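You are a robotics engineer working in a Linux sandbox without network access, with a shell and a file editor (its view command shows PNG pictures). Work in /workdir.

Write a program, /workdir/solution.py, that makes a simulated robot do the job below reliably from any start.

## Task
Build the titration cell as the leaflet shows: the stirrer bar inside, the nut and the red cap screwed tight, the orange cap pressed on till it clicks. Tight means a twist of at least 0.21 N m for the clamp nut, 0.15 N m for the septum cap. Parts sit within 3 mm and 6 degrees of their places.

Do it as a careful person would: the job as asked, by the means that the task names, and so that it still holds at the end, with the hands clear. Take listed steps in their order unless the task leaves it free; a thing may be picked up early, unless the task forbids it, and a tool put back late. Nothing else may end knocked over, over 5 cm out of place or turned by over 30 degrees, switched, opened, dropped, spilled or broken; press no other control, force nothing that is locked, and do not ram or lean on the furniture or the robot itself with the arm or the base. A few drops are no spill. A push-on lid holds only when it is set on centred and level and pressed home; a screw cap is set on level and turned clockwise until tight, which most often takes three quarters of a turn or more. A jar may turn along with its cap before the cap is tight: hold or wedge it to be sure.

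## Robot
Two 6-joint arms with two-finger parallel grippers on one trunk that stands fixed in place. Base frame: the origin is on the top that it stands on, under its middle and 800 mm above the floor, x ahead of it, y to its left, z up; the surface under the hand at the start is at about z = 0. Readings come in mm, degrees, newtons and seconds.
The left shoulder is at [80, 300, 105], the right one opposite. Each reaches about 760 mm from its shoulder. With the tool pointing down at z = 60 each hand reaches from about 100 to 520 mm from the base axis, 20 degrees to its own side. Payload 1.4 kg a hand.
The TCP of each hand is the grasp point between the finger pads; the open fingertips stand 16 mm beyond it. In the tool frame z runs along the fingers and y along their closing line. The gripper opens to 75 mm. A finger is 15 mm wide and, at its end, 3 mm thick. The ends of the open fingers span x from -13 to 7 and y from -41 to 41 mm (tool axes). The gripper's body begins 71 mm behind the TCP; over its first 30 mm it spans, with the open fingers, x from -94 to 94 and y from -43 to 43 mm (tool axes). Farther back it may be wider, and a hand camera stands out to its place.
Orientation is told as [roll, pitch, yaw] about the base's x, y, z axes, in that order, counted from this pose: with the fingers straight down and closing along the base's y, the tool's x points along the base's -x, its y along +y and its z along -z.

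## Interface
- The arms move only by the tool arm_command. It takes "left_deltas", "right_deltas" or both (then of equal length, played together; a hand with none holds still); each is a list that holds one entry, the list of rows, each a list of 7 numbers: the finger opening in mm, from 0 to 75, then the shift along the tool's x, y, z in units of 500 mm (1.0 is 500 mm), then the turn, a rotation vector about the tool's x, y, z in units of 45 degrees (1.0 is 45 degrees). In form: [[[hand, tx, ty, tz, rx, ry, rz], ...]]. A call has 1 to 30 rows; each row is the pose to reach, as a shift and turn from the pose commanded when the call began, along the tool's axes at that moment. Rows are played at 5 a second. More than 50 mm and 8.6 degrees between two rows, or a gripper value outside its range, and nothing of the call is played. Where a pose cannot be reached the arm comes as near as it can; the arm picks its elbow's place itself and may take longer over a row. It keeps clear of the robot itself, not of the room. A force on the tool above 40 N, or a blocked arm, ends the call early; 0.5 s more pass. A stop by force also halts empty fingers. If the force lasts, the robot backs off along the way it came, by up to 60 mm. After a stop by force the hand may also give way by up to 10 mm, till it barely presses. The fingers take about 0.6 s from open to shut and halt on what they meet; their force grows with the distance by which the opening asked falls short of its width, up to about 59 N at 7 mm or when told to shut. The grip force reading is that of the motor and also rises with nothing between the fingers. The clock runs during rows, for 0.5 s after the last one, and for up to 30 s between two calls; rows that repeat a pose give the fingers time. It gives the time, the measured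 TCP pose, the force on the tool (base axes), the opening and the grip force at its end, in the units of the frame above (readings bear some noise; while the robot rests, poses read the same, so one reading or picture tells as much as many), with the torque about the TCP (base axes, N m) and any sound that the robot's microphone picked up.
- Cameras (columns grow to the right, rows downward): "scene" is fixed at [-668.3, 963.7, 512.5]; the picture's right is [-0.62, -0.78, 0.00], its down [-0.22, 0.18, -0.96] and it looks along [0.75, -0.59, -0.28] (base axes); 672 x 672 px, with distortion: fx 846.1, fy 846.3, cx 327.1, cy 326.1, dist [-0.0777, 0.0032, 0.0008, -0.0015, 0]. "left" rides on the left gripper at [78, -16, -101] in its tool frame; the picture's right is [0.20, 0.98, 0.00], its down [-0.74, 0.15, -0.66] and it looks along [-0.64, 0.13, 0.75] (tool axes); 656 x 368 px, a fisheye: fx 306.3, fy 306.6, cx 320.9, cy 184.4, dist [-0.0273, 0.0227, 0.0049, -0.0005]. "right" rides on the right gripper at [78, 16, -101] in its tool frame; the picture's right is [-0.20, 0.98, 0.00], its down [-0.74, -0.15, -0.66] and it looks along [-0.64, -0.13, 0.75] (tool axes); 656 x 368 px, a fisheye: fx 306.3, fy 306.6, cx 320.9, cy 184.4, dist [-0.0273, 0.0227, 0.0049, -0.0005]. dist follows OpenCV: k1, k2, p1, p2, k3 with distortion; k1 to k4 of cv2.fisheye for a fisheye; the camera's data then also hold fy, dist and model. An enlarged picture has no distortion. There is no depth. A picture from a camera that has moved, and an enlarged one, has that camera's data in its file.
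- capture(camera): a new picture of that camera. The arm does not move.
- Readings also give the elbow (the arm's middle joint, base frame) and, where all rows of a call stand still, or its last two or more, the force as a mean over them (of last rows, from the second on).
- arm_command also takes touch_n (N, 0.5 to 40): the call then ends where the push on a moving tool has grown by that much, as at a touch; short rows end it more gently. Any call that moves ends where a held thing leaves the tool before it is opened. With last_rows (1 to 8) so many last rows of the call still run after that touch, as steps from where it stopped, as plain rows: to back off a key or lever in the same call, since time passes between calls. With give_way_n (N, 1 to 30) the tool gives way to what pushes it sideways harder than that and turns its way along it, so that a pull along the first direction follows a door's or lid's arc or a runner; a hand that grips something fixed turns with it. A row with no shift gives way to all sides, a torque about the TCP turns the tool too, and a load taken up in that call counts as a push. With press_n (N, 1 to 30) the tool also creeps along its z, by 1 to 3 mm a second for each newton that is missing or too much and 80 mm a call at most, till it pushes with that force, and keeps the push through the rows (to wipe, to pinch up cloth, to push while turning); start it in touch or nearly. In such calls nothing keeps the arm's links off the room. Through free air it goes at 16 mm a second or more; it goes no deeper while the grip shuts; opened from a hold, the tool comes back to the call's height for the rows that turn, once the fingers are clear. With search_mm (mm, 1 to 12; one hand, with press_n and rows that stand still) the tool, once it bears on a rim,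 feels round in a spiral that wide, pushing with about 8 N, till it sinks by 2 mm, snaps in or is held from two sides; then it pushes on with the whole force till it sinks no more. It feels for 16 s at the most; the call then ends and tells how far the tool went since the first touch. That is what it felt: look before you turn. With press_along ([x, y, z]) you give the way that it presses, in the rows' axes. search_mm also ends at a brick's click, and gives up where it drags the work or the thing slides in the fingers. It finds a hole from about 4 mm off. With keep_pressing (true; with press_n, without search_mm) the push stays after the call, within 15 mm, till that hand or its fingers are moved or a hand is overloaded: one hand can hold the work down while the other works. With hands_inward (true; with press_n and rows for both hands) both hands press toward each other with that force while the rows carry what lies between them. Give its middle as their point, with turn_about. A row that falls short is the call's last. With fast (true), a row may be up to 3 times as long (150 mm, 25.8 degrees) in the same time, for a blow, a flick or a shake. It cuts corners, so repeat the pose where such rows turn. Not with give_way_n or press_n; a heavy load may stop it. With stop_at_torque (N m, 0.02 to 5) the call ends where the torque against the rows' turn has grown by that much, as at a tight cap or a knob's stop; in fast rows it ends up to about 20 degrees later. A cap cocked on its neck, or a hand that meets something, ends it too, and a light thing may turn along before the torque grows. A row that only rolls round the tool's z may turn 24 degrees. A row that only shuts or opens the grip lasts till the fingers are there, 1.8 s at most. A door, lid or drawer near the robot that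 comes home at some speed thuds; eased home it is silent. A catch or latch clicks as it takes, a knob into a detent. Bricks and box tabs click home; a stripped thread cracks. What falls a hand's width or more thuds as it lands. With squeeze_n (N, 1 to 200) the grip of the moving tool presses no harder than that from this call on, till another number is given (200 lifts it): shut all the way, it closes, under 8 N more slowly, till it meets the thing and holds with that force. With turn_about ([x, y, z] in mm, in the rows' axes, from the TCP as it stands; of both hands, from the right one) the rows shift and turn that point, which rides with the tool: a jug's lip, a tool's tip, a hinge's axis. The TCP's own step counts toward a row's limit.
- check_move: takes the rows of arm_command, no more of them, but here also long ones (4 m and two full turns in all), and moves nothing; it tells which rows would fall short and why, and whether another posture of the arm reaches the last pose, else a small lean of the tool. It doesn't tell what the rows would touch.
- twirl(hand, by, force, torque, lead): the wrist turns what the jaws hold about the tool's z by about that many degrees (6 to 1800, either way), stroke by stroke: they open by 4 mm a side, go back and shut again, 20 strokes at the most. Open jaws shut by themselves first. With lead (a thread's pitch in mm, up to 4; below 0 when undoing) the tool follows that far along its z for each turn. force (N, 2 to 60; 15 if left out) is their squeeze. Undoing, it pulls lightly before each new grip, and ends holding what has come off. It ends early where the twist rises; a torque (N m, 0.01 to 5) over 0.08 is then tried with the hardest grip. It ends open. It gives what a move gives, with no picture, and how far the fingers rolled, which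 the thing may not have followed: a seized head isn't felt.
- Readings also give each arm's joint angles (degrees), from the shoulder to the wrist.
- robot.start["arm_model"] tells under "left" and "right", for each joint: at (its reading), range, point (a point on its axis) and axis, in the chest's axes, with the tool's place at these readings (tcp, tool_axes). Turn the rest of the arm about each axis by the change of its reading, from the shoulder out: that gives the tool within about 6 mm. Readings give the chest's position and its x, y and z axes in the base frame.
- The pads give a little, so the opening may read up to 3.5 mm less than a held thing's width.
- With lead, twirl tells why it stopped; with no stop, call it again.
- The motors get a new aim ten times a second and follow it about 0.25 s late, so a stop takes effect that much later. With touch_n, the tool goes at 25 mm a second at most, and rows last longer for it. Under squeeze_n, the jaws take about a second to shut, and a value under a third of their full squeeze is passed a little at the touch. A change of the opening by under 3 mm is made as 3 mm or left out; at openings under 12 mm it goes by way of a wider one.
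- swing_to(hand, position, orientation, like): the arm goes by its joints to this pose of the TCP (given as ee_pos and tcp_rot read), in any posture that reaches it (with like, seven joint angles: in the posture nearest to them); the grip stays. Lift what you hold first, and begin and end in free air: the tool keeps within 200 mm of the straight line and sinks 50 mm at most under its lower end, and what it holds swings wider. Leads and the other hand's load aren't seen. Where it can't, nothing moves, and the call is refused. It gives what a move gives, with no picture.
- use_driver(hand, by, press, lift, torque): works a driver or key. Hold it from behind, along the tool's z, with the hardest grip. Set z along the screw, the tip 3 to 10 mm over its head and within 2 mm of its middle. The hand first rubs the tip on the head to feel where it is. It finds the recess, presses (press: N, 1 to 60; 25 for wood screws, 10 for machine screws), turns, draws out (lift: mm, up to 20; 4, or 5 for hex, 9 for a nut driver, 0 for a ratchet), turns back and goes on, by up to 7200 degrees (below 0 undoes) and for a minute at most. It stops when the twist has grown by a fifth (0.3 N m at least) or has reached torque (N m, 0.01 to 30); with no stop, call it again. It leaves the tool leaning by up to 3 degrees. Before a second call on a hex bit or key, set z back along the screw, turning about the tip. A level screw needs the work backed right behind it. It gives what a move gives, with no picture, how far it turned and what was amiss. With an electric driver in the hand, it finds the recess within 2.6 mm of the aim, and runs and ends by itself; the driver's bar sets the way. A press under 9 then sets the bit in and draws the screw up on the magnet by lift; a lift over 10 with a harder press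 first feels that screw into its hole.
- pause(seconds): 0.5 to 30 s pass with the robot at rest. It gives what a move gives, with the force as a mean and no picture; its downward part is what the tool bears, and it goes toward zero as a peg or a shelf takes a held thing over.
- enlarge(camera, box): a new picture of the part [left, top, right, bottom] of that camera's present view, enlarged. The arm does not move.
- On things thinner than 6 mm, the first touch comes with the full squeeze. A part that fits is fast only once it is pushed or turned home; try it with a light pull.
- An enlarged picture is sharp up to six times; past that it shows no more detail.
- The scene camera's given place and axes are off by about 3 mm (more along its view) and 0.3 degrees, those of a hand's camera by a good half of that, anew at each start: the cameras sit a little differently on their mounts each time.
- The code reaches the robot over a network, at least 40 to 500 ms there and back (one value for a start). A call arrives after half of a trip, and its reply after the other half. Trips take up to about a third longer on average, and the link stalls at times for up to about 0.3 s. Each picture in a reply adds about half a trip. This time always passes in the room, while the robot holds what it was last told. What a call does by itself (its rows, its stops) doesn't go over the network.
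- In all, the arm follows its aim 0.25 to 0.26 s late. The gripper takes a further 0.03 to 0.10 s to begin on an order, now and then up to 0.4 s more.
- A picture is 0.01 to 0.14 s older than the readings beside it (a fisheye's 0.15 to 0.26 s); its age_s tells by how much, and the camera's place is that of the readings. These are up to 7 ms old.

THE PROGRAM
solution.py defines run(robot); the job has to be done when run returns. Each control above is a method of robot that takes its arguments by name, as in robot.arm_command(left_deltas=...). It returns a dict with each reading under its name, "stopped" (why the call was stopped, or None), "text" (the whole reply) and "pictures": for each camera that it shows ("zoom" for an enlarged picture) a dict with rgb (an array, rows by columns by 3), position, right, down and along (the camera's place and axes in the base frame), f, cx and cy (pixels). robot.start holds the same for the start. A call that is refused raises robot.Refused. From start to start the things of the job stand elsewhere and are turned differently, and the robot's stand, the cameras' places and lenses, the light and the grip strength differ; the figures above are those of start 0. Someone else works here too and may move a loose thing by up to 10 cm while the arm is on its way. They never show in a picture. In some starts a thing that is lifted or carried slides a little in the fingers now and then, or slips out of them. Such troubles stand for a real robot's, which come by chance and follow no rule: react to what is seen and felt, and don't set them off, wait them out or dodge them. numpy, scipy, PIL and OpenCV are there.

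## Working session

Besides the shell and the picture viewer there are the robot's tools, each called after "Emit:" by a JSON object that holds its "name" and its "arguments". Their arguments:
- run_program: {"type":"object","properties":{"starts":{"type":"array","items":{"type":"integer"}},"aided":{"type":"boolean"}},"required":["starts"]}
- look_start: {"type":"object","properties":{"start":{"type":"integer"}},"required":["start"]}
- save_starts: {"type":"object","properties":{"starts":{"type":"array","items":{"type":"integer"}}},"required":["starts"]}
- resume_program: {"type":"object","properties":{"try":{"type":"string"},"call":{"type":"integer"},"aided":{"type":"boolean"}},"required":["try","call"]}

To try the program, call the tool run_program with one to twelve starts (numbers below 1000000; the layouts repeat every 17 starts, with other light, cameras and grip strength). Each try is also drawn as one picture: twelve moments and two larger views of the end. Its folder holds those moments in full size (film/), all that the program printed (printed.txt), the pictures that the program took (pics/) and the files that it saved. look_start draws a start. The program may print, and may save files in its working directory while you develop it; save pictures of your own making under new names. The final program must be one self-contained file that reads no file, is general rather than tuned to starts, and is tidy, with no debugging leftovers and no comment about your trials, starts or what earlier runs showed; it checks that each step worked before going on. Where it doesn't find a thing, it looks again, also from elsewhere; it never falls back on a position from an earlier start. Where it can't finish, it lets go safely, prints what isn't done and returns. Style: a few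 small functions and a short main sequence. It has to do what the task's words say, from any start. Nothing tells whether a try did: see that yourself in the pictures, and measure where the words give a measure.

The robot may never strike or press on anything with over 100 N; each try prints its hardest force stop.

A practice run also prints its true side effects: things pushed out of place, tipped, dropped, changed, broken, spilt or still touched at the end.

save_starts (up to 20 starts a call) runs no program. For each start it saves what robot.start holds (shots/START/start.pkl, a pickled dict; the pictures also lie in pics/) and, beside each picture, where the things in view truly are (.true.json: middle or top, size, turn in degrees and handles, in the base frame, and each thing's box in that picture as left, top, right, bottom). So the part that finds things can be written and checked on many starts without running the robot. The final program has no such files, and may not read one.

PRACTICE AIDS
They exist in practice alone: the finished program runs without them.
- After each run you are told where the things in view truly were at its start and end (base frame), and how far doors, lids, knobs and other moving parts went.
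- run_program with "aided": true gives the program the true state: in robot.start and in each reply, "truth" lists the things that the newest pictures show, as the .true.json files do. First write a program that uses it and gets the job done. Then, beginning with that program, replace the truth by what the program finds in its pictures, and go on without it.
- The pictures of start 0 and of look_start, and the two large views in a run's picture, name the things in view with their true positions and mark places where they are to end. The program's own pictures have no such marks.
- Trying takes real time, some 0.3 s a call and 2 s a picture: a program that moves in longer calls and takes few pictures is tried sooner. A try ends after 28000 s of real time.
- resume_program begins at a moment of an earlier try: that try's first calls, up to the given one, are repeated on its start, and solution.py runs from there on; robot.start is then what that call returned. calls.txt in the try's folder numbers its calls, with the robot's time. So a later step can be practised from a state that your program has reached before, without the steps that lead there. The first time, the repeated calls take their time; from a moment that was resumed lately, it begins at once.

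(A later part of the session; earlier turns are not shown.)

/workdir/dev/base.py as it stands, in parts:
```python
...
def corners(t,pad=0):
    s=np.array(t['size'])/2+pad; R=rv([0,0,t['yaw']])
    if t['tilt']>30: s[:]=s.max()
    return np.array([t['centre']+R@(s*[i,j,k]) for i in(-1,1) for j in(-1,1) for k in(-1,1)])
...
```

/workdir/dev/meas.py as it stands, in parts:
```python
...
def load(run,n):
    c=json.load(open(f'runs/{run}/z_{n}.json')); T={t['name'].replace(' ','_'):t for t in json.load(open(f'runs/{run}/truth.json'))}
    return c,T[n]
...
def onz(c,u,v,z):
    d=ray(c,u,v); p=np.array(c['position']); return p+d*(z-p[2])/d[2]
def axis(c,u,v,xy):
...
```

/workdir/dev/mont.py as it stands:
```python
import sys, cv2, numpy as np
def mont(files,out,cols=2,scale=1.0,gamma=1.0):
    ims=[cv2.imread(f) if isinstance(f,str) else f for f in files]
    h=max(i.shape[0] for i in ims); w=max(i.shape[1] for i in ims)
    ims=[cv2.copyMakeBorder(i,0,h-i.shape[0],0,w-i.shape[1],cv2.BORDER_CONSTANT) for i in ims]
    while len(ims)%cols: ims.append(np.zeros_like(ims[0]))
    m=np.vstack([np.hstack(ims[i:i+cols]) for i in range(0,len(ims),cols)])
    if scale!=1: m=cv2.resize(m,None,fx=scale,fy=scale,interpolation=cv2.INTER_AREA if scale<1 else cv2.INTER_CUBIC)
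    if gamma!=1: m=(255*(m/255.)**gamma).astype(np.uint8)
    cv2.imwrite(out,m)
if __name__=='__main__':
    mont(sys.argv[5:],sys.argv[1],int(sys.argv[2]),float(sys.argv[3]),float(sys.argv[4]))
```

```bash
cd /workdir; mkdir -p src; cat > src/10_geometry.py <<'EOF'
"""Builds the titration cell of the leaflet with two arms and their hand cameras.

Every part is a solid of known shape.  Its pose is measured by fitting the edges of that shape
to camera pictures, and the arms are steered by what the cameras see.  Units: mm, degrees, N.
"""
import itertools

import cv2
import numpy as np
from scipy.optimize import least_squares
from scipy.spatial import ConvexHull
from scipy.spatial.transform import Rotation

# ---------------------------------------------------------------- poses (4 x 4 matrices)

UP = np.array([0.0, 0.0, 1.0])
FINGERS_DOWN = np.diag([-1.0, 1.0, -1.0])
inv, norm = np.linalg.inv, np.linalg.norm


def unit(v):
    return np.asarray(v, float) / (norm(v, axis=-1, keepdims=True) + 1e-12)


def rot(vector):
    """The rotation matrix of a rotation vector in degrees."""
    return cv2.Rodrigues(np.radians(np.array(vector, float)))[0]


def rotvec(R):
    return np.degrees(Rotation.from_matrix(R[:3, :3]).as_rotvec())


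def pose(place=(0, 0, 0), R=np.eye(3)):
    T = np.eye(4)
    T[:3, :3], T[:3, 3] = R, place
    return T


def spin(degrees):
    return pose(R=rot([0, 0, degrees]))


def carry(T, points):
    return np.asarray(points, float) @ T[:3, :3].T + T[:3, 3]


def shifted(T, by):
    return pose(by) @ T


def nudged(T, step):
    """T shifted by step[:3] and turned about its own origin by step[3:], in outer axes."""
    return pose(T[:3, 3] + step[:3], rot(step[3:]) @ T[:3, :3])


def gap(A, B):
    """The step that nudges A into B."""
    return np.r_[B[:3, 3] - A[:3, 3], rotvec(B[:3, :3] @ A[:3, :3].T)]


def swing(a, b):
    """The smallest rotation vector that turns direction a into direction b."""
    axis = np.cross(a, b)
    return unit(axis) * np.degrees(np.arctan2(norm(axis), np.dot(a, b)))


def angle(a, b):
    return np.degrees(np.arctan2(norm(np.cross(a, b)), np.dot(a, b)))


def heading(v):
    return np.degrees(np.arctan2(v[1], v[0]))


def wrap(degrees):
    return (degrees + 180) % 360 - 180


def circle(n):
    a = np.arange(n) * 2 * np.pi / n
    return np.c_[np.cos(a), np.sin(a), np.zeros(n)]

EOF
cat > src/20_solids.py <<'EOF'

# ---------------------------------------------------------------- solids

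class Lathe:
    """A solid turned about an upright axis; its (radius, height) profile runs up the outside."""

    def __init__(self, profile, at=(0, 0), clear=False, smooth=()):
        self.profile, self.at, self.clear = np.array(profile, float), np.r_[at, 0.0], clear
        run = unit(np.diff(self.profile, axis=0))
        self.outward = np.c_[run[:, 1], -run[:, 0]]
        self.corners = [i for i, (r, _) in enumerate(self.profile) if r > 0 and i not in smooth]

    def edges(self, eye, step):
        """Points, tangents and outward directions of the rims and outlines seen from the eye."""
        found = []
        for i in self.corners:
            r, z = self.profile[i]
            ring = circle(max(10, int(2 * np.pi * r / step)))
            out = unit(self.outward[max(i - 1, 0):i + 1].sum(0))
            found.append((ring * r + UP * z + self.at, np.cross(UP, ring), ring * out[0] + UP * out[1]))
        e = eye - self.at
        for (r0, z0), (r1, z1) in zip(self.profile, self.profile[1:]):
            if z1 - z0 < max(1.5, 0.7 * step):
                continue
            cosine = (r0 + (r1 - r0) * (e[2] - z0) / (z1 - z0)) / (np.hypot(e[0], e[1]) + 1e-9)
            n = max(1, int((z1 - z0) / step))
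            for side in (-1, 1) if abs(cosine) < 1 else ():
                a = np.arctan2(e[1], e[0]) + side * np.arccos(cosine)
                out = np.array([np.cos(a), np.sin(a), 0])
                along = out * (r1 - r0) + UP * (z1 - z0)
                points = self.at + out * r0 + UP * z0 + np.outer((np.arange(n) + 0.5) / n, along)
                found.append((points, np.tile(unit(along), (n, 1)), np.tile(out, (n, 1))))
        return found

    def hides(self, eye, points):
        if self.clear:
            return np.zeros(len(points), bool)
        e, d = eye - self.at, (points - eye)[:, None]
        (r0, z0), (r1, z1) = self.profile[:-1].T, self.profile[1:].T
        rise = np.where(abs(z1 - z0) < 1e-3, 1e-3, z1 - z0)
        ra, rb = r0 + (r1 - r0) * (e[2] - z0) / rise, (r1 - r0) * d[..., 2] / rise
        a = d[..., 0] ** 2 + d[..., 1] ** 2 - rb ** 2 + 1e-12
        b = e[0] * d[..., 0] + e[1] * d[..., 1] - ra * rb
        square = b ** 2 - a * (e[0] ** 2 + e[1] ** 2 - ra ** 2)
        hit = np.zeros(len(points), bool)
        for side in (-1, 1):
            t = (-b + side * np.sqrt(abs(square))) / a
            share = (e[2] + t * d[..., 2] - z0) / rise
            hit |= ((square > 0) & (t > 0) & (t < 1) & (share >= 0) & (share <= 1)).any(1)
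        return hit


class Block:
    """The convex hull of some corners, with straight edges to be seen along the given paths."""

    def __init__(self, corners, paths=()):
        self.corners = np.array(corners, float)
        self.planes = np.unique(ConvexHull(self.corners).equations.round(4), axis=0)
        self.paths = [np.array(path, float) for path in paths]

    def edges(self, eye, step):
        found = []
        for path in self.paths:
            length = np.r_[0, np.cumsum(norm(np.diff(path, axis=0), axis=1))]
            s = np.arange(min(step, length[-1]) / 2, length[-1], step)
            i = np.searchsorted(length, s) - 1
            along = unit(path[i + 1] - path[i])
            points = path[i] + along * (s - length[i])[:, None]
            found.append((points, along, unit(points - self.corners.mean(0))))
        return found

    def hides(self, eye, points):
        start = self.planes[:, :3] @ eye + self.planes[:, 3] + 0.15
        slope = (points - eye) @ self.planes[:, :3].T + 1e-9
        t = -start / slope
        enter, leave = np.where(slope < 0, t, 0).max(1), np.where(slope > 0, t, 1).min(1)
        return np.maximum(enter, 0) < np.minimum(leave, 1)


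def hidden(eye, points, bodies):
    """Which points the bodies, given as (solids, pose), hide from the eye."""
    mask = np.zeros(len(points), bool)
    for solids, T in bodies:
        back = inv(T)
        e, p = carry(back, eye), carry(back, points)
        for solid in solids:
            mask[~mask] = solid.hides(e, p[~mask])
    return mask

EOF
cat > src/40_vision.py <<'EOF'

# ---------------------------------------------------------------- pictures and edge fitting

class View:
    """One picture with its camera, and the bodies that may stand in the way."""

    def __init__(self, picture, screens=()):
        axes = np.c_[picture["right"], picture["down"], picture["along"]]
        self.T = pose(picture["position"], Rotation.from_matrix(axes).as_matrix())
        self.lens, self.rgb, self.screens = picture, picture["rgb"], list(screens)
        self.size = np.array(self.rgb.shape[1::-1])
        self.smooth = cv2.GaussianBlur(np.sqrt(self.rgb.astype(np.float32) + 8) * 16, (0, 0), 0.9)

    @property
    def eye(self):
        return self.T[:3, 3]

    def project(self, points):
        p = (np.asarray(points) - self.eye) @ self.T[:3, :3]
        xy, k = p[..., :2] / np.maximum(p[..., 2:], 1e-3), self.lens.get("dist")
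        if self.lens.get("model") == "fisheye":
            t = np.arctan2(norm(p[..., :2], axis=-1, keepdims=True), p[..., 2:])
            xy = unit(p[..., :2]) * t * np.polyval([*k[3::-1], 1], np.minimum(t, 1.5) ** 2)
        elif k is not None:
            x, y, r2 = xy[..., 0], xy[..., 1], np.minimum((xy ** 2).sum(-1), 2.5)
            scale = 1 + k[0] * r2 + k[1] * r2 ** 2 + k[4] * r2 ** 3
            xy = np.stack([x * scale + 2 * k[2] * x * y + k[3] * (r2 + 2 * x * x),
                           y * scale + 2 * k[3] * x * y + k[2] * (r2 + 2 * y * y)], -1)
        f = self.lens["f"]
        return xy * [f, self.lens.get("fy", f)] + [self.lens["cx"], self.lens["cy"]]

    def slopes(self, points):
        """Pixels per mm for shifts of the points along x, y and z, as (n, 3, 2)."""
        return (self.project(points[:, None] + 0.1 * np.eye(3)) - self.project(points)[:, None]) * 10

    def scale(self, point):
        """Pixels per mm across the line of sight at a point."""
        return np.sqrt(np.linalg.svd(self.slopes(np.array([point]))[0])[1].prod()) + 1e-6

    def inside(self, uv, margin=3):
        return ((uv > margin) & (uv < self.size - margin)).all(-1)

    def outline(self, solids, T, step):
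        """The edges of a body that show in this picture: points, pixels, normals in the picture."""
        eye = carry(inv(T), self.eye)
        points, along, out = (np.vstack(x) for x in zip(*(e for s in solids for e in s.edges(eye, step))))
        probes, points = carry(T, points + 0.2 * out), carry(T, points)
        uv = self.project(points)
        keep = self.inside(uv)
        keep[keep] = ~hidden(self.eye, probes[keep], [(solids, T)] + self.screens)
        tangent = unit(self.project(points[keep] + 0.1 * along[keep] @ T[:3, :3].T) - uv[keep])
        return points[keep], uv[keep], tangent[:, ::-1] * [1, -1]

    def crossings(self, uv, normals, reach):
        """Where edges of the picture cross each normal, and how clear they are (0 to 1)."""
        s = np.arange(-reach - 2, reach + 3)
        sideways = normals[:, ::-1] * [1, -1]
        line = uv[:, None] + normals[:, None] * s[:, None]
        profile = sum(cv2.remap(self.smooth, (line + sideways[:, None] * k).astype(np.float32), None,
                                cv2.INTER_LINEAR, borderMode=cv2.BORDER_REPLICATE)
                      for k in (-3, -1.5, 0, 1.5, 3)) / 5
        g = norm(profile[:, 2:] - profile[:, :-2], axis=2)
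        before, here, after = g[:, :-2], g[:, 1:-1], g[:, 2:]
        peak = (here > before) & (here >= after)
        offsets = s[2:-2] + np.where(peak, 0.5 * (after - before) / (2 * here - before - after + 1e-9), 0)
        return offsets, peak * here ** 3 / (here ** 3 + self.grain ** 3)

    @property
    def grain(self):
        """The contrast above which an edge stands out from the picture's noise."""
        if not hasattr(self, "_grain"):
            steps = norm(self.smooth[::3, 2::3][:, :self.size[0] // 3 - 1]
                         - self.smooth[::3, ::3][:, :self.size[0] // 3 - 1], axis=2)
            self._grain = max(2.5, 2.5 * np.percentile(steps, 40))
        return self._grain


def edge_equations(view, solids, T, centre, blur, step):
    """Normal equations for the nudge about a centre that lays a body's edges on the picture's."""
    scale = view.scale(centre)
    points, uv, normals = view.outline(solids, T, max(step, 3 / scale))
    if len(points) < 6:
        return np.zeros((6, 6)), np.zeros(6), 0, 0
    sigma = max(blur * scale, 0.9)
    offsets, clear = view.crossings(uv, normals, int(3 * sigma) + 1)
    pull = clear * np.exp(-0.5 * (offsets / sigma) ** 2)
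    total = pull.sum(1)
    miss, weight = (pull * offsets).sum(1) / (total + 1e-9), total / (total + 0.25)
    along = np.einsum("nij,nj->ni", view.slopes(points), normals)
    J = np.c_[along, np.radians(np.cross(points - centre, along))]
    weight = weight / (2 * sigma) ** 2
    return J.T @ (J * weight[:, None]), J.T @ (weight * miss), pull.max(1).sum(), len(points)


def fit(views, solids, T, slack=(10, 5), blurs=(1.5, 1, 0.7, 0.5, 0.35, 0.25, 0.15, 0.15), step=1.5):
    """Refine a body's pose.  Returns it with the share of its edges found, and their number."""
    first, prior = T, np.diag(np.repeat(1.0 / np.square(slack), 3))
    for blur in np.repeat(blurs, 2):
        H, b, found, count = (sum(x) for x in zip(*(
            edge_equations(view, solids, T, T[:3, 3], blur, step) for view in views)))
        T = nudged(T, np.linalg.solve(H + prior, b + prior @ gap(T, first)))
    return T, found / max(count, 1), count

EOF
cat > src/30_parts.py <<'EOF'

def socket(at, foot, top, outer, bore, funnel, depth=12):
    """A port: a tube with a broken outer edge and a funnel into its bore."""
    return Lathe([(outer, foot), (outer, top - 0.6), (outer - 0.6, top), (bore + funnel, top),
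                  (bore, top - funnel), (bore, top - depth)], at, smooth=[5])


def lid_solids(R=49, top=20, ear=66, earR=15, under=6, hole=4.5, bx=22, by=20.6, wy=-30.7, bigR=15, bigB=10.8, bigT=38, sR=9.5,sB=6.6,sT=32,wR=8,wB=4,wT=47,fun=1.5):
    ring = circle(48)[:, :2]
    rim = np.vstack([ring * R, ring * earR + [0, ear]])
    rim = rim[ConvexHull(rim).vertices]
    loop = [np.c_[np.vstack([rim, rim[:1]]), np.full(len(rim) + 1, z)] for z in (under, top)]
    tip = [p[p[:, 1] > R * 0.5] for p in loop]
    return [Block(np.vstack(loop), [loop[1], tip[0][np.argsort(-tip[0][:, 0])]]),
            Lathe([(0, 0), (R, 0), (R, top - 0.3)], smooth=[2]),
            Lathe([(hole, top + 0.1), (hole, top)], (0, ear), smooth=[1]),
            socket((0, 0), top, bigT, bigR, bigB, fun), socket((-bx, by), top, sT, sR, sB, fun),
            socket((bx, by), top, sT, sR, sB, fun), socket((0, wy), top, wT, wR, wB, fun)]
EOF
cat > dev/lib.py <<'EOF'
import glob, json, pickle, sys
sys.path.insert(0,'/workdir/dev')
for _f in sorted(glob.glob('/workdir/src/*.py')):
    exec(compile(open(_f).read(),_f,'exec'))
from mont import mont
np.set_printoptions(precision=2,suppress=True,linewidth=160)
def loadpic(stem):
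    p=json.load(open(stem+'.json')); p['rgb']=cv2.imread(stem+'.png')[:,:,::-1].copy(); return p
def overlay(view,bodies,k=1,step=1.0):
    im=cv2.resize(view.rgb[:,:,::-1].copy(),None,fx=k,fy=k,interpolation=cv2.INTER_CUBIC)
    for solids,T in bodies:
        _,uv,_=view.outline(solids,T,max(step,4/k/view.scale(T[:3,3])))
        for u,v in uv: cv2.circle(im,(int(((u+.5)*k-.5)*16),int(((v+.5)*k-.5)*16)),12,(255,0,255),-1,cv2.LINE_AA,4)
    return im
EOF
cat > dev/t1.py <<'EOF'
exec(open('/workdir/dev/lib.py').read())
import time
S=lid_solids(); ims=[]
for run,off in(('004_start6',[-5,0,-3]),('004_start12',None)):
    v=View(loadpic(f'runs/{run}/z_cell_lid')); t=[x for x in json.load(open(f'runs/{run}/truth.json')) if x['name']=='cell lid'][0]
    T=pose([*t['centre'][:2],0])@spin(t['yaw'])@pose([0,-16,0])
    T=shifted(T,off) if off else T@pose([0,-4.6,0])
    t0=time.time(); T2,q,n=fit([v],S,T,slack=(3,1)); print(gap(T,T2),q,n,v.grain,time.time()-t0)
    ims.append(overlay(v,[(S,T2)]))
mont(ims,'pics/a.png')
EOF
python3 dev/t1.py
```

```text
[-0.46  0.87  1.79 -0.02  0.24 -0.58] 0.5997123817192254 933 2.5 0.10469913482666016
[-0.4   0.12  1.9   0.19  0.02  0.34] 0.5833124334691221 1113 2.5 0.10208415985107422
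```

View /workdir/pics/a.png

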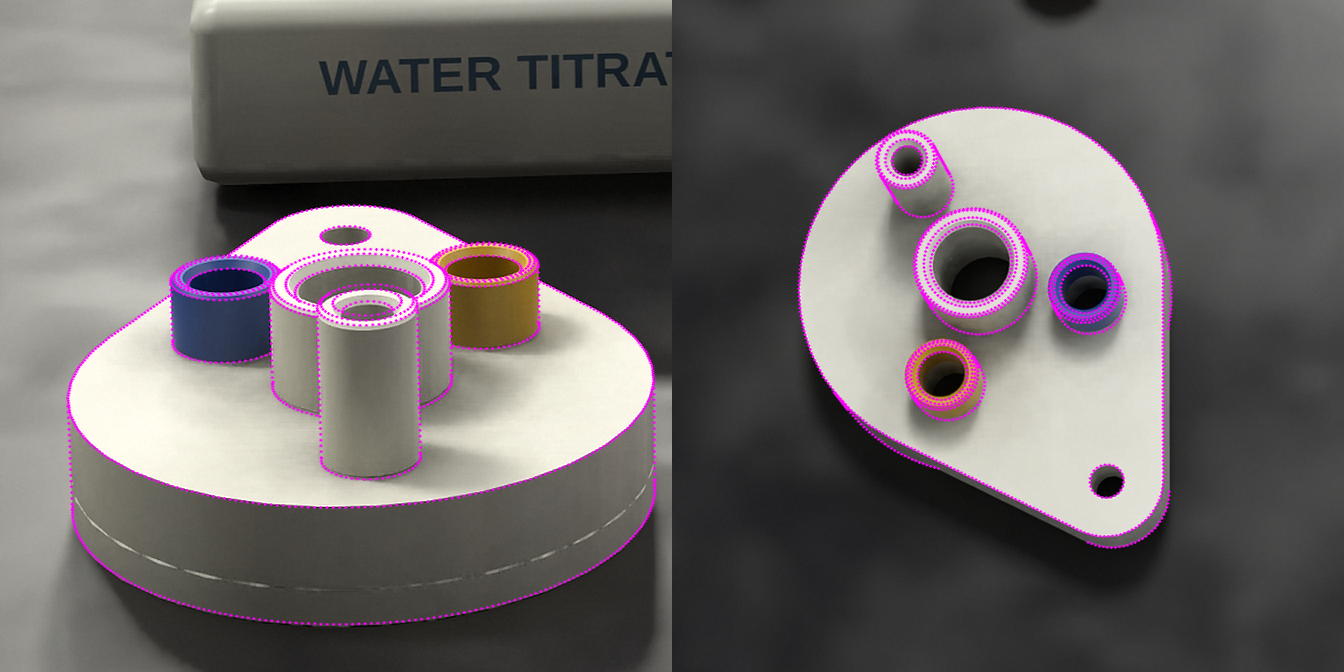

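```bash
cd /workdir; cat > src/50_kinematics.py <<'EOF'

# ---------------------------------------------------------------- arm kinematics

def tool_pose(reply, side):
    R = Rotation.from_euler("xyz", reply[side + "_tcp_rot"], degrees=True).as_matrix()
    return pose(reply[side + "_ee_pos"], R @ FINGERS_DOWN)


def leaning(place, bearing, lean):
    """A tool pose with a level closing line whose fingers point down and by `lean` to `bearing`."""
    return pose(place, rot([0, 0, bearing]) @ rot([0, -lean, 0]) @ FINGERS_DOWN)


class Linkage:
    """One arm: a turret, three parallel pitch joints, a side swing and a roll."""

    def __init__(self, start, side):
        model, used = start["arm_model"][side], [0, 1, 3, 4, 5, 6]
        self.at, self.range = np.array(model["at"])[used], np.array(model["range"])[used]
        self.points = np.array(model["point"])[used] + start["chest position"]
        self.axes = unit(np.array(model["axis"])[used])
        tool = Rotation.from_matrix(np.transpose(model["tool_axes"])).as_matrix()
        self.tool = pose(np.add(model["tcp"], start["chest position"]), tool)
        self.wrist = self.points[5] + self.axes[5] * ((self.points[4] - self.points[5]) @ self.axes[5])
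        self.crank = carry(inv(self.tool), self.wrist)
        self.base, self.shoulder = self.points[0], self.points[1]
        self.lengths = norm(np.diff(np.vstack([self.points[1:4], self.wrist]), axis=0), axis=1)
        self.signs = np.sign([self.axes[0][2], 1, 1, 1, self.axes[4] @ unit(self.wrist - self.base),
                              -self.axes[5] @ tool[:, 2]])
        self.zero = self.at - self.signs * self._angles(self.tool[None])[0][0]

    def _angles(self, T):
        x, z = T[:, :3, 0], T[:, :3, 2]
        wrist = T[:, :3, :3] @ self.crank + T[:, :3, 3]
        out = unit((wrist - self.base) * [1, 1, 0])
        side = np.cross(UP, out)
        down = unit(z - side * (z * side).sum(1, keepdims=True))
        knuckle = wrist - down * self.lengths[2]
        shoulder = self.base * [1, 1, 0] + UP * self.shoulder[2] + out * norm((self.shoulder - self.base)[:2])
        ahead, high = ((knuckle - shoulder) * out).sum(1), (knuckle - shoulder)[:, 2]
        span, (a, b) = np.hypot(ahead, high), self.lengths[:2]
        upper = np.arctan2(ahead, high) - np.arccos(np.clip((a * a + span ** 2 - b * b) / (2 * a * span), -1, 1))
        bend = np.arccos(np.clip((span ** 2 - a * a - b * b) / (2 * a * b), -1, 1))
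        pitch = np.pi - np.arctan2((down * out).sum(1), -down[:, 2])
        back = np.cross(side, down)
        roll = np.arctan2((np.cross(back, x) * -z).sum(1), (back * x).sum(1))
        q = np.c_[np.arctan2(out[:, 1], out[:, 0]), upper, bend, pitch - upper - bend,
                  np.arcsin((z * side).sum(1)), roll]
        elbow = shoulder + a * (out * np.sin(upper)[:, None] + UP * np.cos(upper)[:, None])
        return np.degrees(q), np.stack([shoulder, elbow, knuckle, wrist], 1)

    def solve(self, T):
        """For a stack of tool poses: joint angles, the least room to a joint's end, the arm's bends."""
        q, bends = self._angles(np.reshape(T, (-1, 4, 4)))
        room = q[:, 2] - 12
        q = self.zero + self.signs * q
        return q, np.minimum(room, np.minimum(q - self.range[:, 0], self.range[:, 1] - q).min(1)), bends

    def forward(self, q):
        """The tool pose at these joint angles, with a point on each joint's axis and that axis."""
        T, points, axes = np.eye(4), [], []
        for point, axis, turn in zip(self.points, self.axes, q - self.at):
            points.append(carry(T, point))
            axes.append(T[:3, :3] @ axis)
            T = T @ pose(point, rot(axis * turn)) @ pose(-point)
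        return T @ self.tool, np.array(points), np.array(axes)

EOF
cat > dev/t2.py <<'EOF'
exec(open('/workdir/dev/lib.py').read())
st=pickle.load(open('shots/0/start.pkl','rb'))
rng=np.random.default_rng(0)
for side in('left','right'):
    K=Linkage(st,side); print(K.crank,K.lengths,K.signs,K.zero)
    for i in range(4):
        q=K.at+rng.uniform(-30,30,6); T=K.forward(q)[0]; print(q,K.solve(T)[0][0]-q,K.solve(T)[1])
K=Linkage(st,'left')
for z in(10,135,160,240):
  print('z',z,[ (r,next((l for l in range(0,90,2) if K.solve(leaning([60+r,300,z],0,l))[1][0]>3),None)) for r in range(150,700,50)])
for s in (0,1,2,5):
    st=pickle.load(open(f'shots/{s}/start.pkl','rb'))
    for side in('left','right'):
        p=st['pictures'][side]; C=inv(tool_pose(st,side))@View(p).T; print(s,side,C[:3,3],C[:3,2],p['f'],p['cx'],p['cy'],p['rgb'].shape,p.get('model'))
EOF
python3 dev/t2.py; python3 -c "
import pickle
for s in range(17):
    st=pickle.load(open(f'/workdir/shots/{s}/start.pkl','rb')); print(s,[(c,p['f'],p['rgb'].shape[:2],p.get('model')) for c,p in st['pictures'].items()])"
```

```text
[ -44.03    0.07 -166.38] [264.02 252.23  73.91] [-1.  1.  1.  1.  1.  1.] [  0.    -0.01  13.76 -13.76  90.     0.01]
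[  8.68  11.44  48.55  50.51 108.4   25.28] [-0.    0.   -0.02  0.01 -0.01  0.  ] [22.77]
[  6.86  39.02  78.71 105.62 108.55 -29.33] [ 0.   -0.    0.01 -0.01  0.    0.  ] [-17.62]
[ 21.9   -2.73  89.87  60.06 111.39   3.  ] [-0. -0.  0. -0. -0. -0.] [27.94]
[-11.56  20.61  47.79  56.98  99.84   9.34] [ 0.    0.   -0.02  0.01 -0.01  0.  ] [22.01]
[ -43.94    0.02 -166.27] [264.04 252.3   74.  ] [ 1.  1.  1.  1. -1. -1.] [ -0.01   0.03  13.71 -13.73  90.    -0.01]
[  7.36  19.19 103.47 110.69 100.79   9.43] [ 0.    0.   -0.02  0.01 -0.   -0.  ] [-22.7]
[ 11.75  19.51  51.75  95.13  91.18 -10.99] [ 0.   -0.    0.01 -0.01  0.    0.  ] [-7.12]
[ -0.41  49.54  99.68  73.31  93.95 -10.29] [ 0.    0.   -0.01  0.   -0.   -0.  ] [14.69]
[  6.1   16.44  67.14 105.26  73.29   7.79] [ 0.  0. -0.  0. -0.  0.] [-17.26]
z 10 [(150, 0), (200, 0), (250, 0), (300, 0), (350, 0), (400, 0), (450, 0), (500, 10), (550, 20), (600, 32), (650, 44)]
z 135 [(150, 0), (200, 0), (250, 0), (300, 0), (350, 0), (400, 6), (450, 12), (500, 22), (550, 32), (600, 42), (650, 54)]
z 160 [(150, 2), (200, 0), (250, 0), (300, 2), (350, 6), (400, 10), (450, 16), (500, 26), (550, 36), (600, 46), (650, 56)]
z 240 [(150, 28), (200, 22), (250, 20), (300, 20), (350, 20), (400, 24), (450, 30), (500, 38), (550, 46), (600, 56), (650, 66)]
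0 left [  77.1   -16.8  -100.89] [-0.64  0.13  0.75] 306.3 320.9 184.4 (368, 656, 3) fisheye
0 right [  76.42   17.03 -100.69] [-0.64 -0.13  0.75] 306.3 320.9 184.4 (368, 656, 3) fisheye
1 left [  77.47  -17.27 -100.84] [-0.64  0.13  0.75] 306.3 320.9 184.4 (368, 656, 3) fisheye
1 right [  75.31   16.4  -100.4 ] [-0.64 -0.13  0.75] 306.3 320.9 184.4 (368, 656, 3) fisheye
2 left [  77.49  -17.37 -101.11] [-0.64  0.13  0.75] 306.3 320.9 184.4 (368, 656, 3) fisheye
2 right [  75.55   16.7  -100.72] [-0.64 -0.13  0.75] 306.3 320.9 184.4 (368, 656, 3) fisheye
5 left [  76.65  -16.28 -101.13] [-0.64  0.13  0.75] 306.3 320.9 184.4 (368, 656, 3) fisheye
5 right [  77.17   17.44 -100.34] [-0.64 -0.13  0.75] 306.3 320.9 184.4 (368, 656, 3) fisheye
0 [('scene', 846.1, (672, 672), 'radial'), ('right', 306.3, (368, 656), 'fisheye'), ('left', 306.3, (368, 656), 'fisheye')]
1 [('scene', 626.3, (672, 672), 'radial'), ('right', 306.3, (368, 656), 'fisheye'), ('left', 306.3, (368, 656), 'fisheye')]
2 [('scene', 345.6, (672, 672), 'radial'), ('right', 306.3, (368, 656), 'fisheye'), ('left', 306.3, (368, 656), 'fisheye')]
3 [('scene', 704.7, (672, 672), 'radial'), ('right', 306.3, (368, 656), 'fisheye'), ('left', 306.3, (368, 656), 'fisheye')]
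4 [('scene', 846.1, (672, 672), 'radial'), ('right', 306.3, (368, 656), 'fisheye'), ('left', 306.3, (368, 656), 'fisheye')]
5 [('scene', 681.3, (672, 672), 'radial'), ('right', 306.3, (368, 656), 'fisheye'), ('left', 306.3, (368, 656), 'fisheye')]
6 [('scene', 618.7, (672, 672), 'radial'), ('right', 306.3, (368, 656), 'fisheye'), ('left', 306.3, (368, 656), 'fisheye')]
7 [('scene', 577.2, (672, 672), 'radial'), ('right', 306.3, (368, 656), 'fisheye'), ('left', 306.3, (368, 656), 'fisheye')]
8 [('scene', 544.0, (672, 672), 'radial'), ('right', 306.3, (368, 656), 'fisheye'), ('left', 306.3, (368, 656), 'fisheye')]
9 [('scene', 377.9, (672, 672), 'radial'), ('right', 306.3, (368, 656), 'fisheye'), ('left', 306.3, (368, 656), 'fisheye')]
10 [('scene', 596.8, (672, 672), 'radial'), ('right', 306.3, (368, 656), 'fisheye'), ('left', 306.3, (368, 656), 'fisheye')]
11 [('scene', 846.1, (672, 672), 'radial'), ('right', 306.3, (368, 656), 'fisheye'), ('left', 306.3, (368, 656), 'fisheye')]
12 [('scene', 599.0, (672, 672), 'radial'), ('right', 306.3, (368, 656), 'fisheye'), ('left', 306.3, (368, 656), 'fisheye')]
13 [('scene', 846.1, (672, 672), 'radial'), ('right', 306.3, (368, 656), 'fisheye'), ('left', 306.3, (368, 656), 'fisheye')]
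14 [('scene', 712.0, (672, 672), 'radial'), ('right', 306.3, (368, 656), 'fisheye'), ('left', 306.3, (368, 656), 'fisheye')]
15 [('scene', 651.2, (672, 672), 'radial'), ('right', 306.3, (368, 656), 'fisheye'), ('left', 306.3, (368, 656), 'fisheye')]
16 [('scene', 761.8, (672, 672), 'radial'), ('right', 306.3, (368, 656), 'fisheye'), ('left', 306.3, (368, 656), 'fisheye')]
```

```bash
cd /workdir; cat > dev/ex.py <<'EOF'

import json, pickle
class Ex:
    def __init__(s,robot):
        s.r=robot; s.last=robot.start; s.log=[]
        s.T={h:tool_pose(robot.start,h) for h in('left','right')}
        s.g={h:75 for h in('left','right')}
        s.K={h:Linkage(robot.start,h) for h in('left','right')}
    def go(s,h,T,g=None,step=40,hold=0,**kw):
        if g is not None: s.g[h]=g
        d=gap(s.T[h],T); R=s.T[h][:3,:3]
        n=int(max(1,np.ceil(norm(d[:3])/step),np.ceil(norm(d[3:])/8)))
        rows=[[s.g[h],*(d[:3]@R*k/n/500),*(d[3:]@R*k/n/45)] for k in range(1,n+1)]
        rows+= [rows[-1]]*hold
        s.last=s.r.arm_command(**{h+'_deltas':[rows]},**kw)
        s.T[h]=T
        return s.last
    def show(s,h,tag=''):
        l=s.last
        print(tag,'t',l['clock'],'err',gap(s.T[h],tool_pose(l,h)).round(1),'F',l[h+'_wrist_force'],'T',l[h+'_torque'],'g',l[h+'_opening'],l[h+'_finger_force'],l['stopped'])
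    def snap(s,cam,pts=None,tag=None,minw=110):
        if pts is None: r=s.r.capture(camera=cam); p=r['pictures'][cam]; s.full=p
        else:
            uv=View(s.full).project(pts); c=(uv.min(0)+uv.max(0))/2; w=max((uv.max(0)-uv.min(0)).max(),minw)/2; H,W=s.full['rgb'].shape[:2]
            r=s.r.enlarge(camera=cam,box=[int(max(0,c[0]-w)),int(max(0,c[1]-w)),int(min(W,c[0]+w)),int(min(H,c[1]+w))]); p=r['pictures']['zoom']
        s.log.append(dict(cam=cam,pic=p,tag=tag,zoom=pts is not None,read={k:v for k,v in s.last.items() if k not in('pictures','text','truth')},cmd=dict(s.T)))
        return p
    def save(s):
        pickle.dump(dict(log=s.log,start={k:v for k,v in s.r.start.items() if k!='pictures'}),open('log.pkl','wb'))
def tpose(t,off=(0,0)): return pose([*t['centre'][:2],0])@spin(t['yaw'])@pose([*off,0])
EOF
cat > dev/main1.py <<'EOF'
def run(robot):
    e=Ex(robot); truth={t['name']:t for t in robot.start['truth']}; rng=np.random.default_rng(1)
    hull=np.array([[x,y,z] for x in(-94,94) for y in(-45,45) for z in(-71,-120)]+[[0,-41,16],[0,41,16]])
    for h,name,N,zmin in(('left','cell lid',26,70),('right','titration stand',12,150)):
        C=inv(tool_pose(robot.start,h))@View(robot.start['pictures'][h]).T
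        L=tpose(truth[name],(0,-16) if name=='cell lid' else (0,0)); c=L[:3,3]+[0,0,20 if name=='cell lid' else 70]; K=e.K[h]
        e.go(h,leaning(e.T[h][:3,3]+[-40,0,100],0,25))
        k=0
        for tries in range(20000):
            T=leaning([0,0,0],heading(c-K.base)+rng.uniform(-85,85),rng.uniform(-5,40))@pose(R=rot([rng.uniform(-15,15),0,0]))
            d=unit([-0.42+rng.uniform(-.1,.1),rng.uniform(-.1,.15)*(1 if h=='left' else -1),0.9])*rng.uniform(190,260)*(1 if h=='left' else 1.25)
            T=shifted(T,c-carry(T,C[:3,3]+d))
            g=gap(e.T[h],T); path=np.array([nudged(e.T[h],g*s) for s in np.linspace(0.1,1,10)])
            P=np.vstack([carry(X,hull) for X in path])
            if K.solve(path)[1].min()<3 or P[:,2].min()<zmin or P[:,0].max()>490: continue
            if (norm(P[:,:2]-truth['titration stand']['centre'][:2],axis=1)<110)[P[:,2]<150].any(): continue
            e.go(h,T,hold=1); e.show(h); e.snap(h,tag=name); e.snap(h,c+np.array([[x,y,z] for x,y,z in circle(8)*(75 if h=='left' else 100)]+[[0,0,50]]),tag=name)
            k+=1
            if k==N: break
        e.go(h,leaning([380,350 if h=='left' else -350,260],0,35))
        for g in(75,30,0): e.go(h,e.T[h],g=g,hold=3); e.show(h); e.snap(h,tag='fingers')
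    e.save()
EOF
cat src/*.py dev/ex.py dev/main1.py > solution.py
```

```text
(no output)
```

Emit:
{"name": "run_program", "arguments": {"starts": [12,29], "aided": true}}

```text
start 12: the program ran to its end; ended at 134 s after 130 calls; force stops 0; side effects: none; picture: runs/005_start12/film.png
truly, at the start (base frame, mm): titration stand middle [286.0, 29.0, 67.0], turned -44.0 degrees; cell lid middle [318.0, 304.0, 24.0], turned 124.0 degrees; stirrer bar middle [461.0, -25.0, 15.0], turned -77.0 degrees; septum middle [320.0, -211.0, 8.0], turned 17.0 degrees; yellow stopper middle [511.0, -164.0, 16.0], turned 140.0 degrees; blue indicator electrode middle [372.0, -182.0, 65.0], turned -87.0 degrees; green generator electrode middle [457.0, -276.0, 49.0], turned 105.0 degrees; drying tube middle [375.0, -238.0, 69.0], turned -87.0 degrees; clamp nut middle [435.0, 300.0, 9.0], turned 108.0 degrees; septum cap middle [131.0, 81.0, 11.0], turned 111.0 degrees; drying tube cap middle [448.0, -87.0, 8.0], turned 14.0 degrees; electrode holder middle [372.0, -182.0, 25.0], turned -87.0 degrees; leaflet middle [579.0, 350.0, 133.0], turned -90.0 degrees; stopper holder middle [260.0, -190.0, 11.0], turned -90.0 degrees
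truly, at the end (base frame, mm): titration stand middle [286.0, 29.0, 67.0], turned -44.0 degrees; cell lid middle [318.0, 304.0, 24.0], turned 124.0 degrees; stirrer bar middle [461.0, -25.0, 15.0], turned -77.0 degrees; septum middle [320.0, -211.0, 8.0], turned 17.0 degrees; yellow stopper middle [511.0, -164.0, 16.0], turned 140.0 degrees; blue indicator electrode middle [372.0, -182.0, 65.0], turned -87.0 degrees; green generator electrode middle [457.0, -276.0, 49.0], turned 105.0 degrees; drying tube middle [375.0, -238.0, 69.0], turned -87.0 degrees; clamp nut middle [435.0, 300.0, 9.0], turned 108.0 degrees; septum cap middle [131.0, 81.0, 11.0], turned 111.0 degrees; drying tube cap middle [448.0, -87.0, 8.0], turned 14.0 degrees; leaflet middle [579.0, 350.0, 133.0], turned -90.0 degrees; electrode holder middle [372.0, -182.0, 25.0], turned -87.0 degrees; stopper holder middle [260.0, -190.0, 11.0], turned -90.0 degrees
0.01, 0.02] g 74.9 0.0 None
 t 67.3 err [ 3.3  0.1  2.  -0.3 -0.5 -0.4] F [0.1, 0.4, 1.3] T [-0.07, -0.01, -0.02] g 74.9 0.1 None
 t 69.5 err [-1.9 -0.5 -0.4 -0.2 -0.1 -0.8] F [-1.2, -0.1, -0.2] T [-0.01, -0.02, -0.02] g 74.9 0.1 None
 t 72.0 err [ 1.3 -0.1  0.4  0.3  0.3 -0.8] F [0.6, -0.7, 0.7] T [0.02, -0.02, -0.02] g 74.9 0.0 None
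 t 76.2 err [ 0.  -0.7  2.1  0.  -0.2  0. ] F [-0.1, -0.2, -0.3] T [0.02, 0.01, -0.01] g 74.9 0.0 None
 t 79.0 err [-1.6  0.1 -0.7 -0.2  0.   0.2] F [-2.0, -0.7, -1.1] T [0.01, -0.03, 0.02] g 74.9 0.1 None
 t 81.3 err [-1.  -0.8 -0.5  0.5  0.3 -0.2] F [-0.1, -0.6, -1.4] T [0.03, 0.01, 0.02] g 74.9 0.0 None
 t 85.9 err [ 0.2  0.8 -1.1 -0.1 -0.2 -0.1] F [-1.8, 0.2, -0.7] T [0.01, -0.02, -0.02] g 74.9 0.1 None
 t 88.0 err [ 0.2  0.7 -1.1 -0.1 -0.2 -0.1] F [-1.4, 0.2, -1.2] T [-0.01, -0.06, -0.01] g 30.4 0.0 None
 t 89.9 err [ 0.3  0.6 -1.  -0.1 -0.2 -0.1] F [-1.2, 0.3, -2.2] T [-0.01, -0.02, 0.01] g 0.0 37.9 None
 t 94.1 err [-1.9 -5.5  0.5 -0.1  0.3  0.2] F [-0.9, -2.7, -2.1] T [-0.04, -0.01, 0.04] g 74.9 0.1 None
 t 98.9 err [-1.3 -1.3  0.5 -0.1 -0.1  0. ] F [-1.4, 0.4, -0.7] T [-0.01, -0.03, 0.01] g 74.9 0.1 None
 t 103.9 err [-0.4 -2.1  0.6 -0.  -0.1  0.3] F [0.2, -1.7, -0.7] T [-0.02, -0.03, -0.01] g 74.9 0.1 None
 t 105.8 err [-0.1  0.1  1.   0.5  0.2 -0.4] F [-0.7, -3.3, -2.9] T [0.02, -0.01, -0.01] g 74.9 0.0 None
 t 107.6 err [ 3.9  1.  -2.5 -0.5  0.1  0. ] F [0.6, 0.6, -0.5] T [0.0, -0.03, 0.02] g 74.9 0.0 None
 t 109.8 err [ 1.   1.4 -1.4  0.   0.4 -0.6] F [0.8, 2.4, 0.9] T [0.01, 0.06, -0.01] g 74.9 0.1 None
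 t 111.5 err [ 1.   0.2 -0.6 -0.3  0.5  0.1] F [1.1, 3.5, 1.8] T [-0.01, 0.01, -0.02] g 74.9 0.1 None
 t 113.3 err [-0.4 -0.7  1.5  0.1 -0.4  0.5] F [-1.5, -2.8, -1.2] T [-0.03, -0.01, 0.01] g 74.9 0.2 None
 t 117.1 err [-0.7 -0.5 -1.2 -0.3 -0.2 -0.4] F [-1.4, 0.2, -2.4] T [0.0, -0.02, -0.04] g 74.9 0.1 None
 t 120.6 err [ 0.4 -1.2  0.3  0.4  0.1  0.4] F [-0.1, -2.2, -1.6] T [0.0, 0.0, 0.02] g 74.9 0.0 None
 t 123.5 err [-1.2  0.7 -1.7 -0.5  0.1 -0. ] F [0.7, 0.8, 1.0] T [-0.02, -0.02, 0.01] g 74.9 0.0 None
 t 125.2 err [-0.3 -0.6 -0.2 -0.3  0.4  0.5] F [0.3, 2.1, 1.0] T [-0.06, 0.01, 0.04] g 74.9 0.2 None
 t 129.8 err [-1.3  0.6  0.2 -0.2 -0.2  0.1] F [-2.3, 0.4, -2.6] T [0.01, -0.03, -0.03] g 74.9 0.1 None
 t 131.9 err [-1.2  0.8  0.3  0.2 -0.3  0.1] F [-0.1, 0.4, -1.1] T [-0.01, -0.04, -0.03] g 29.4 0.0 None
 t 133.9 err [-0.5  0.7  0.1  0.2 -0.   0.1] F [-0.8, 0.5, -1.6] T [-0.01, 0.02, 0.01] g 0.0 41.0 None

start 29: the program ran to its end; ended at 145 s after 130 calls; force stops 0; side effects: none; picture: runs/005_start29/film.png
truly, at the start (base frame, mm): titration stand middle [286.0, 29.0, 67.0], turned -44.0 degrees; cell lid middle [318.0, 304.0, 24.0], turned 124.0 degrees; stirrer bar middle [461.0, -25.0, 15.0], turned -77.0 degrees; septum middle [320.0, -211.0, 8.0], turned 17.0 degrees; yellow stopper middle [511.0, -164.0, 16.0], turned 140.0 degrees; blue indicator electrode middle [372.0, -182.0, 65.0], turned -87.0 degrees; green generator electrode middle [457.0, -276.0, 49.0], turned 105.0 degrees; drying tube middle [375.0, -238.0, 69.0], turned -87.0 degrees; clamp nut middle [435.0, 300.0, 9.0], turned 108.0 degrees; septum cap middle [131.0, 81.0, 11.0], turned 111.0 degrees; drying tube cap middle [448.0, -87.0, 8.0],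 turned 14.0 degrees; electrode holder middle [372.0, -182.0, 25.0], turned -87.0 degrees; leaflet middle [579.0, 350.0, 133.0], turned -90.0 degrees; stopper holder middle [260.0, -190.0, 11.0], turned -90.0 degrees
truly, at the end (base frame, mm): titration stand middle [286.0, 29.0, 67.0], turned -44.0 degrees; cell lid middle [318.0, 304.0, 24.0], turned 124.0 degrees; stirrer bar middle [461.0, -25.0, 15.0], turned -77.0 degrees; septum middle [320.0, -211.0, 8.0], turned 17.0 degrees; yellow stopper middle [511.0, -164.0, 16.0], turned 140.0 degrees; blue indicator electrode middle [372.0, -182.0, 65.0], turned -87.0 degrees; green generator electrode middle [457.0, -276.0, 49.0], turned 105.0 degrees; drying tube middle [375.0, -238.0, 69.0], turned -87.0 degrees; clamp nut middle [435.0, 300.0, 9.0], turned 108.0 degrees; septum cap middle [131.0, 81.0, 11.0], turned 111.0 degrees; drying tube cap middle [448.0, -87.0, 8.0], turned 14.0 degrees; leaflet middle [579.0, 350.0, 133.0], turned -90.0 degrees; electrode holder middle [372.0, -182.0, 25.0], turned -87.0 degrees; stopper holder middle [260.0, -190.0, 11.0], turned -90.0 degrees
.1, -0.4, 0.0] T [0.0, 0.01, 0.02] g 75.0 0.0 None
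 t 72.3 err [ 2.9 -0.7  1.5 -0.3 -0.7 -0.2] F [0.9, 1.9, -0.3] T [-0.06, -0.01, -0.03] g 75.0 0.1 None
 t 74.7 err [-1.7 -2.  -0.6 -0.2  0.1 -0.5] F [-2.9, 1.3, -1.0] T [0.02, -0.01, -0.02] g 75.0 0.1 None
 t 77.5 err [-0.5 -1.   0.3  0.3  0.4 -0.3] F [2.1, -0.6, 0.5] T [0.02, 0.02, 0.02] g 75.0 0.0 None
 t 82.0 err [0.6 0.3 2.4 0.2 0.1 0.3] F [0.5, -0.5, 2.5] T [0.01, 0.01, 0.02] g 75.0 0.1 None
 t 85.0 err [-3.1  1.2 -0.2 -0.3 -0.3  0.6] F [-1.4, 0.9, -0.9] T [-0.03, 0.02, 0.05] g 75.0 0.0 None
 t 87.6 err [-1.2  0.2 -1.   0.4  0.4  0.1] F [-1.5, -1.3, -0.8] T [0.02, 0.03, 0.03] g 75.0 0.1 None
 t 92.4 err [-1.5  1.9  0.3 -0.1 -0.1 -0.2] F [-0.6, 0.5, -1.1] T [0.01, -0.04, -0.02] g 75.0 0.0 None
 t 94.7 err [-1.4  1.8  0.5 -0.1 -0.1 -0.2] F [-1.1, 0.1, -2.1] T [0.01, 0.0, -0.02] g 30.4 0.1 None
 t 96.8 err [-1.4  1.7  0.5 -0.1 -0.2 -0.2] F [0.4, -0.3, -0.1] T [-0.02, -0.01, 0.01] g 0.0 38.1 None
 t 101.2 err [-4.1 -5.2  3.4 -0.2  0.4  0.1] F [-0.4, -1.5, -1.7] T [0.05, 0.02, 0.04] g 75.0 0.1 None
 t 106.2 err [-2.4 -1.1  1.1 -0.2 -0.4  0.1] F [-1.7, -1.2, -1.0] T [-0.03, -0.02, 0.0] g 75.0 0.1 None
 t 111.4 err [-0.1 -2.   0.2  0.3  0.2  0.2] F [-1.2, -1.0, -0.8] T [0.03, 0.0, -0.01] g 75.0 0.0 None
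 t 113.7 err [-1.9 -0.5  1.   0.5  0.1 -0.2] F [-1.9, -3.6, -2.5] T [0.02, 0.02, 0.04] g 75.0 0.0 None
 t 115.7 err [ 1.7 -1.1 -4.6 -0.6  0.2  0.2] F [0.6, 0.0, -0.3] T [0.0, 0.02, 0.0] g 75.0 0.3 None
 t 118.2 err [ 1.3  2.  -0.3  0.2  0.7 -0.3] F [0.4, 1.8, 0.8] T [0.02, 0.02, 0.0] g 75.0 0.0 None
 t 120.2 err [-0.3  1.5 -0.1 -0.4  0.8  0.2] F [1.1, 1.6, 1.2] T [-0.04, 0.01, 0.03] g 75.0 0.1 None
 t 122.2 err [-1.8 -2.1  2.   0.1 -0.3  0.4] F [-1.2, -2.5, -1.2] T [-0.03, 0.01, 0.05] g 75.0 0.0 None
 t 126.2 err [-1.8 -2.1 -0.5  0.  -0.3 -0.1] F [-2.8, -0.1, -1.9] T [-0.02, -0.01, -0.07] g 75.0 0.0 None
 t 129.9 err [-0.4 -1.9  2.2  0.5 -0.1  0.4] F [0.0, -1.2, -1.4] T [0.04, 0.01, 0.03] g 75.0 0.0 None
 t 132.9 err [-0.4  1.5 -1.1 -0.4  0.2 -0.2] F [0.4, 0.6, -0.1] T [0.02, 0.02, -0.01] g 75.0 0.1 None
 t 134.9 err [ 1.2 -0.8  1.  -0.2  0.2  0.3] F [0.5, 1.0, 0.9] T [-0.01, 0.03, 0.05] g 75.0 0.0 None
 t 139.9 err [ 1.7 -0.6 -0.3 -0.  -0.2 -0.2] F [-1.1, -0.2, -1.3] T [-0.01, -0.01, -0.05] g 75.0 0.0 None
 t 142.1 err [ 1.7 -0.4 -0.2 -0.  -0.2 -0.1] F [-0.6, 0.6, -0.7] T [0.01, -0.01, -0.04] g 30.4 0.0 None
 t 144.2 err [ 1.7 -0.3 -0.1 -0.  -0.2 -0.1] F [0.7, 0.2, 0.1] T [0.01, 0.03, -0.02] g 0.0 36.4 None
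```

```bash
cd /workdir; ls runs
```

```text
002_start0
003_start0
004_start12
004_start6
005_start12
005_start29
```

```bash
cd /workdir; cat > dev/t3.py <<'EOF'
exec(open('/workdir/dev/lib.py').read())
D=pickle.load(open('runs/005_start12/log.pkl','rb')); L=D['log']
ims=[]
for i in(0,4,10,55): ims.append(L[i]['pic']['rgb'][:,:,::-1])
for i in(52,54): ims.append(L[i]['pic']['rgb'][:,:,::-1])
mont(ims,'pics/a.png',2)
mont([L[i]['pic']['rgb'][:,:,::-1] for i in(1,5,56)],'pics/b.png',3,0.8)
print([L[i]['pic']['f'] for i in(1,5,56)])
EOF
python3 dev/t3.py
```

```text
[764.7, 746.1, 731.2]
```

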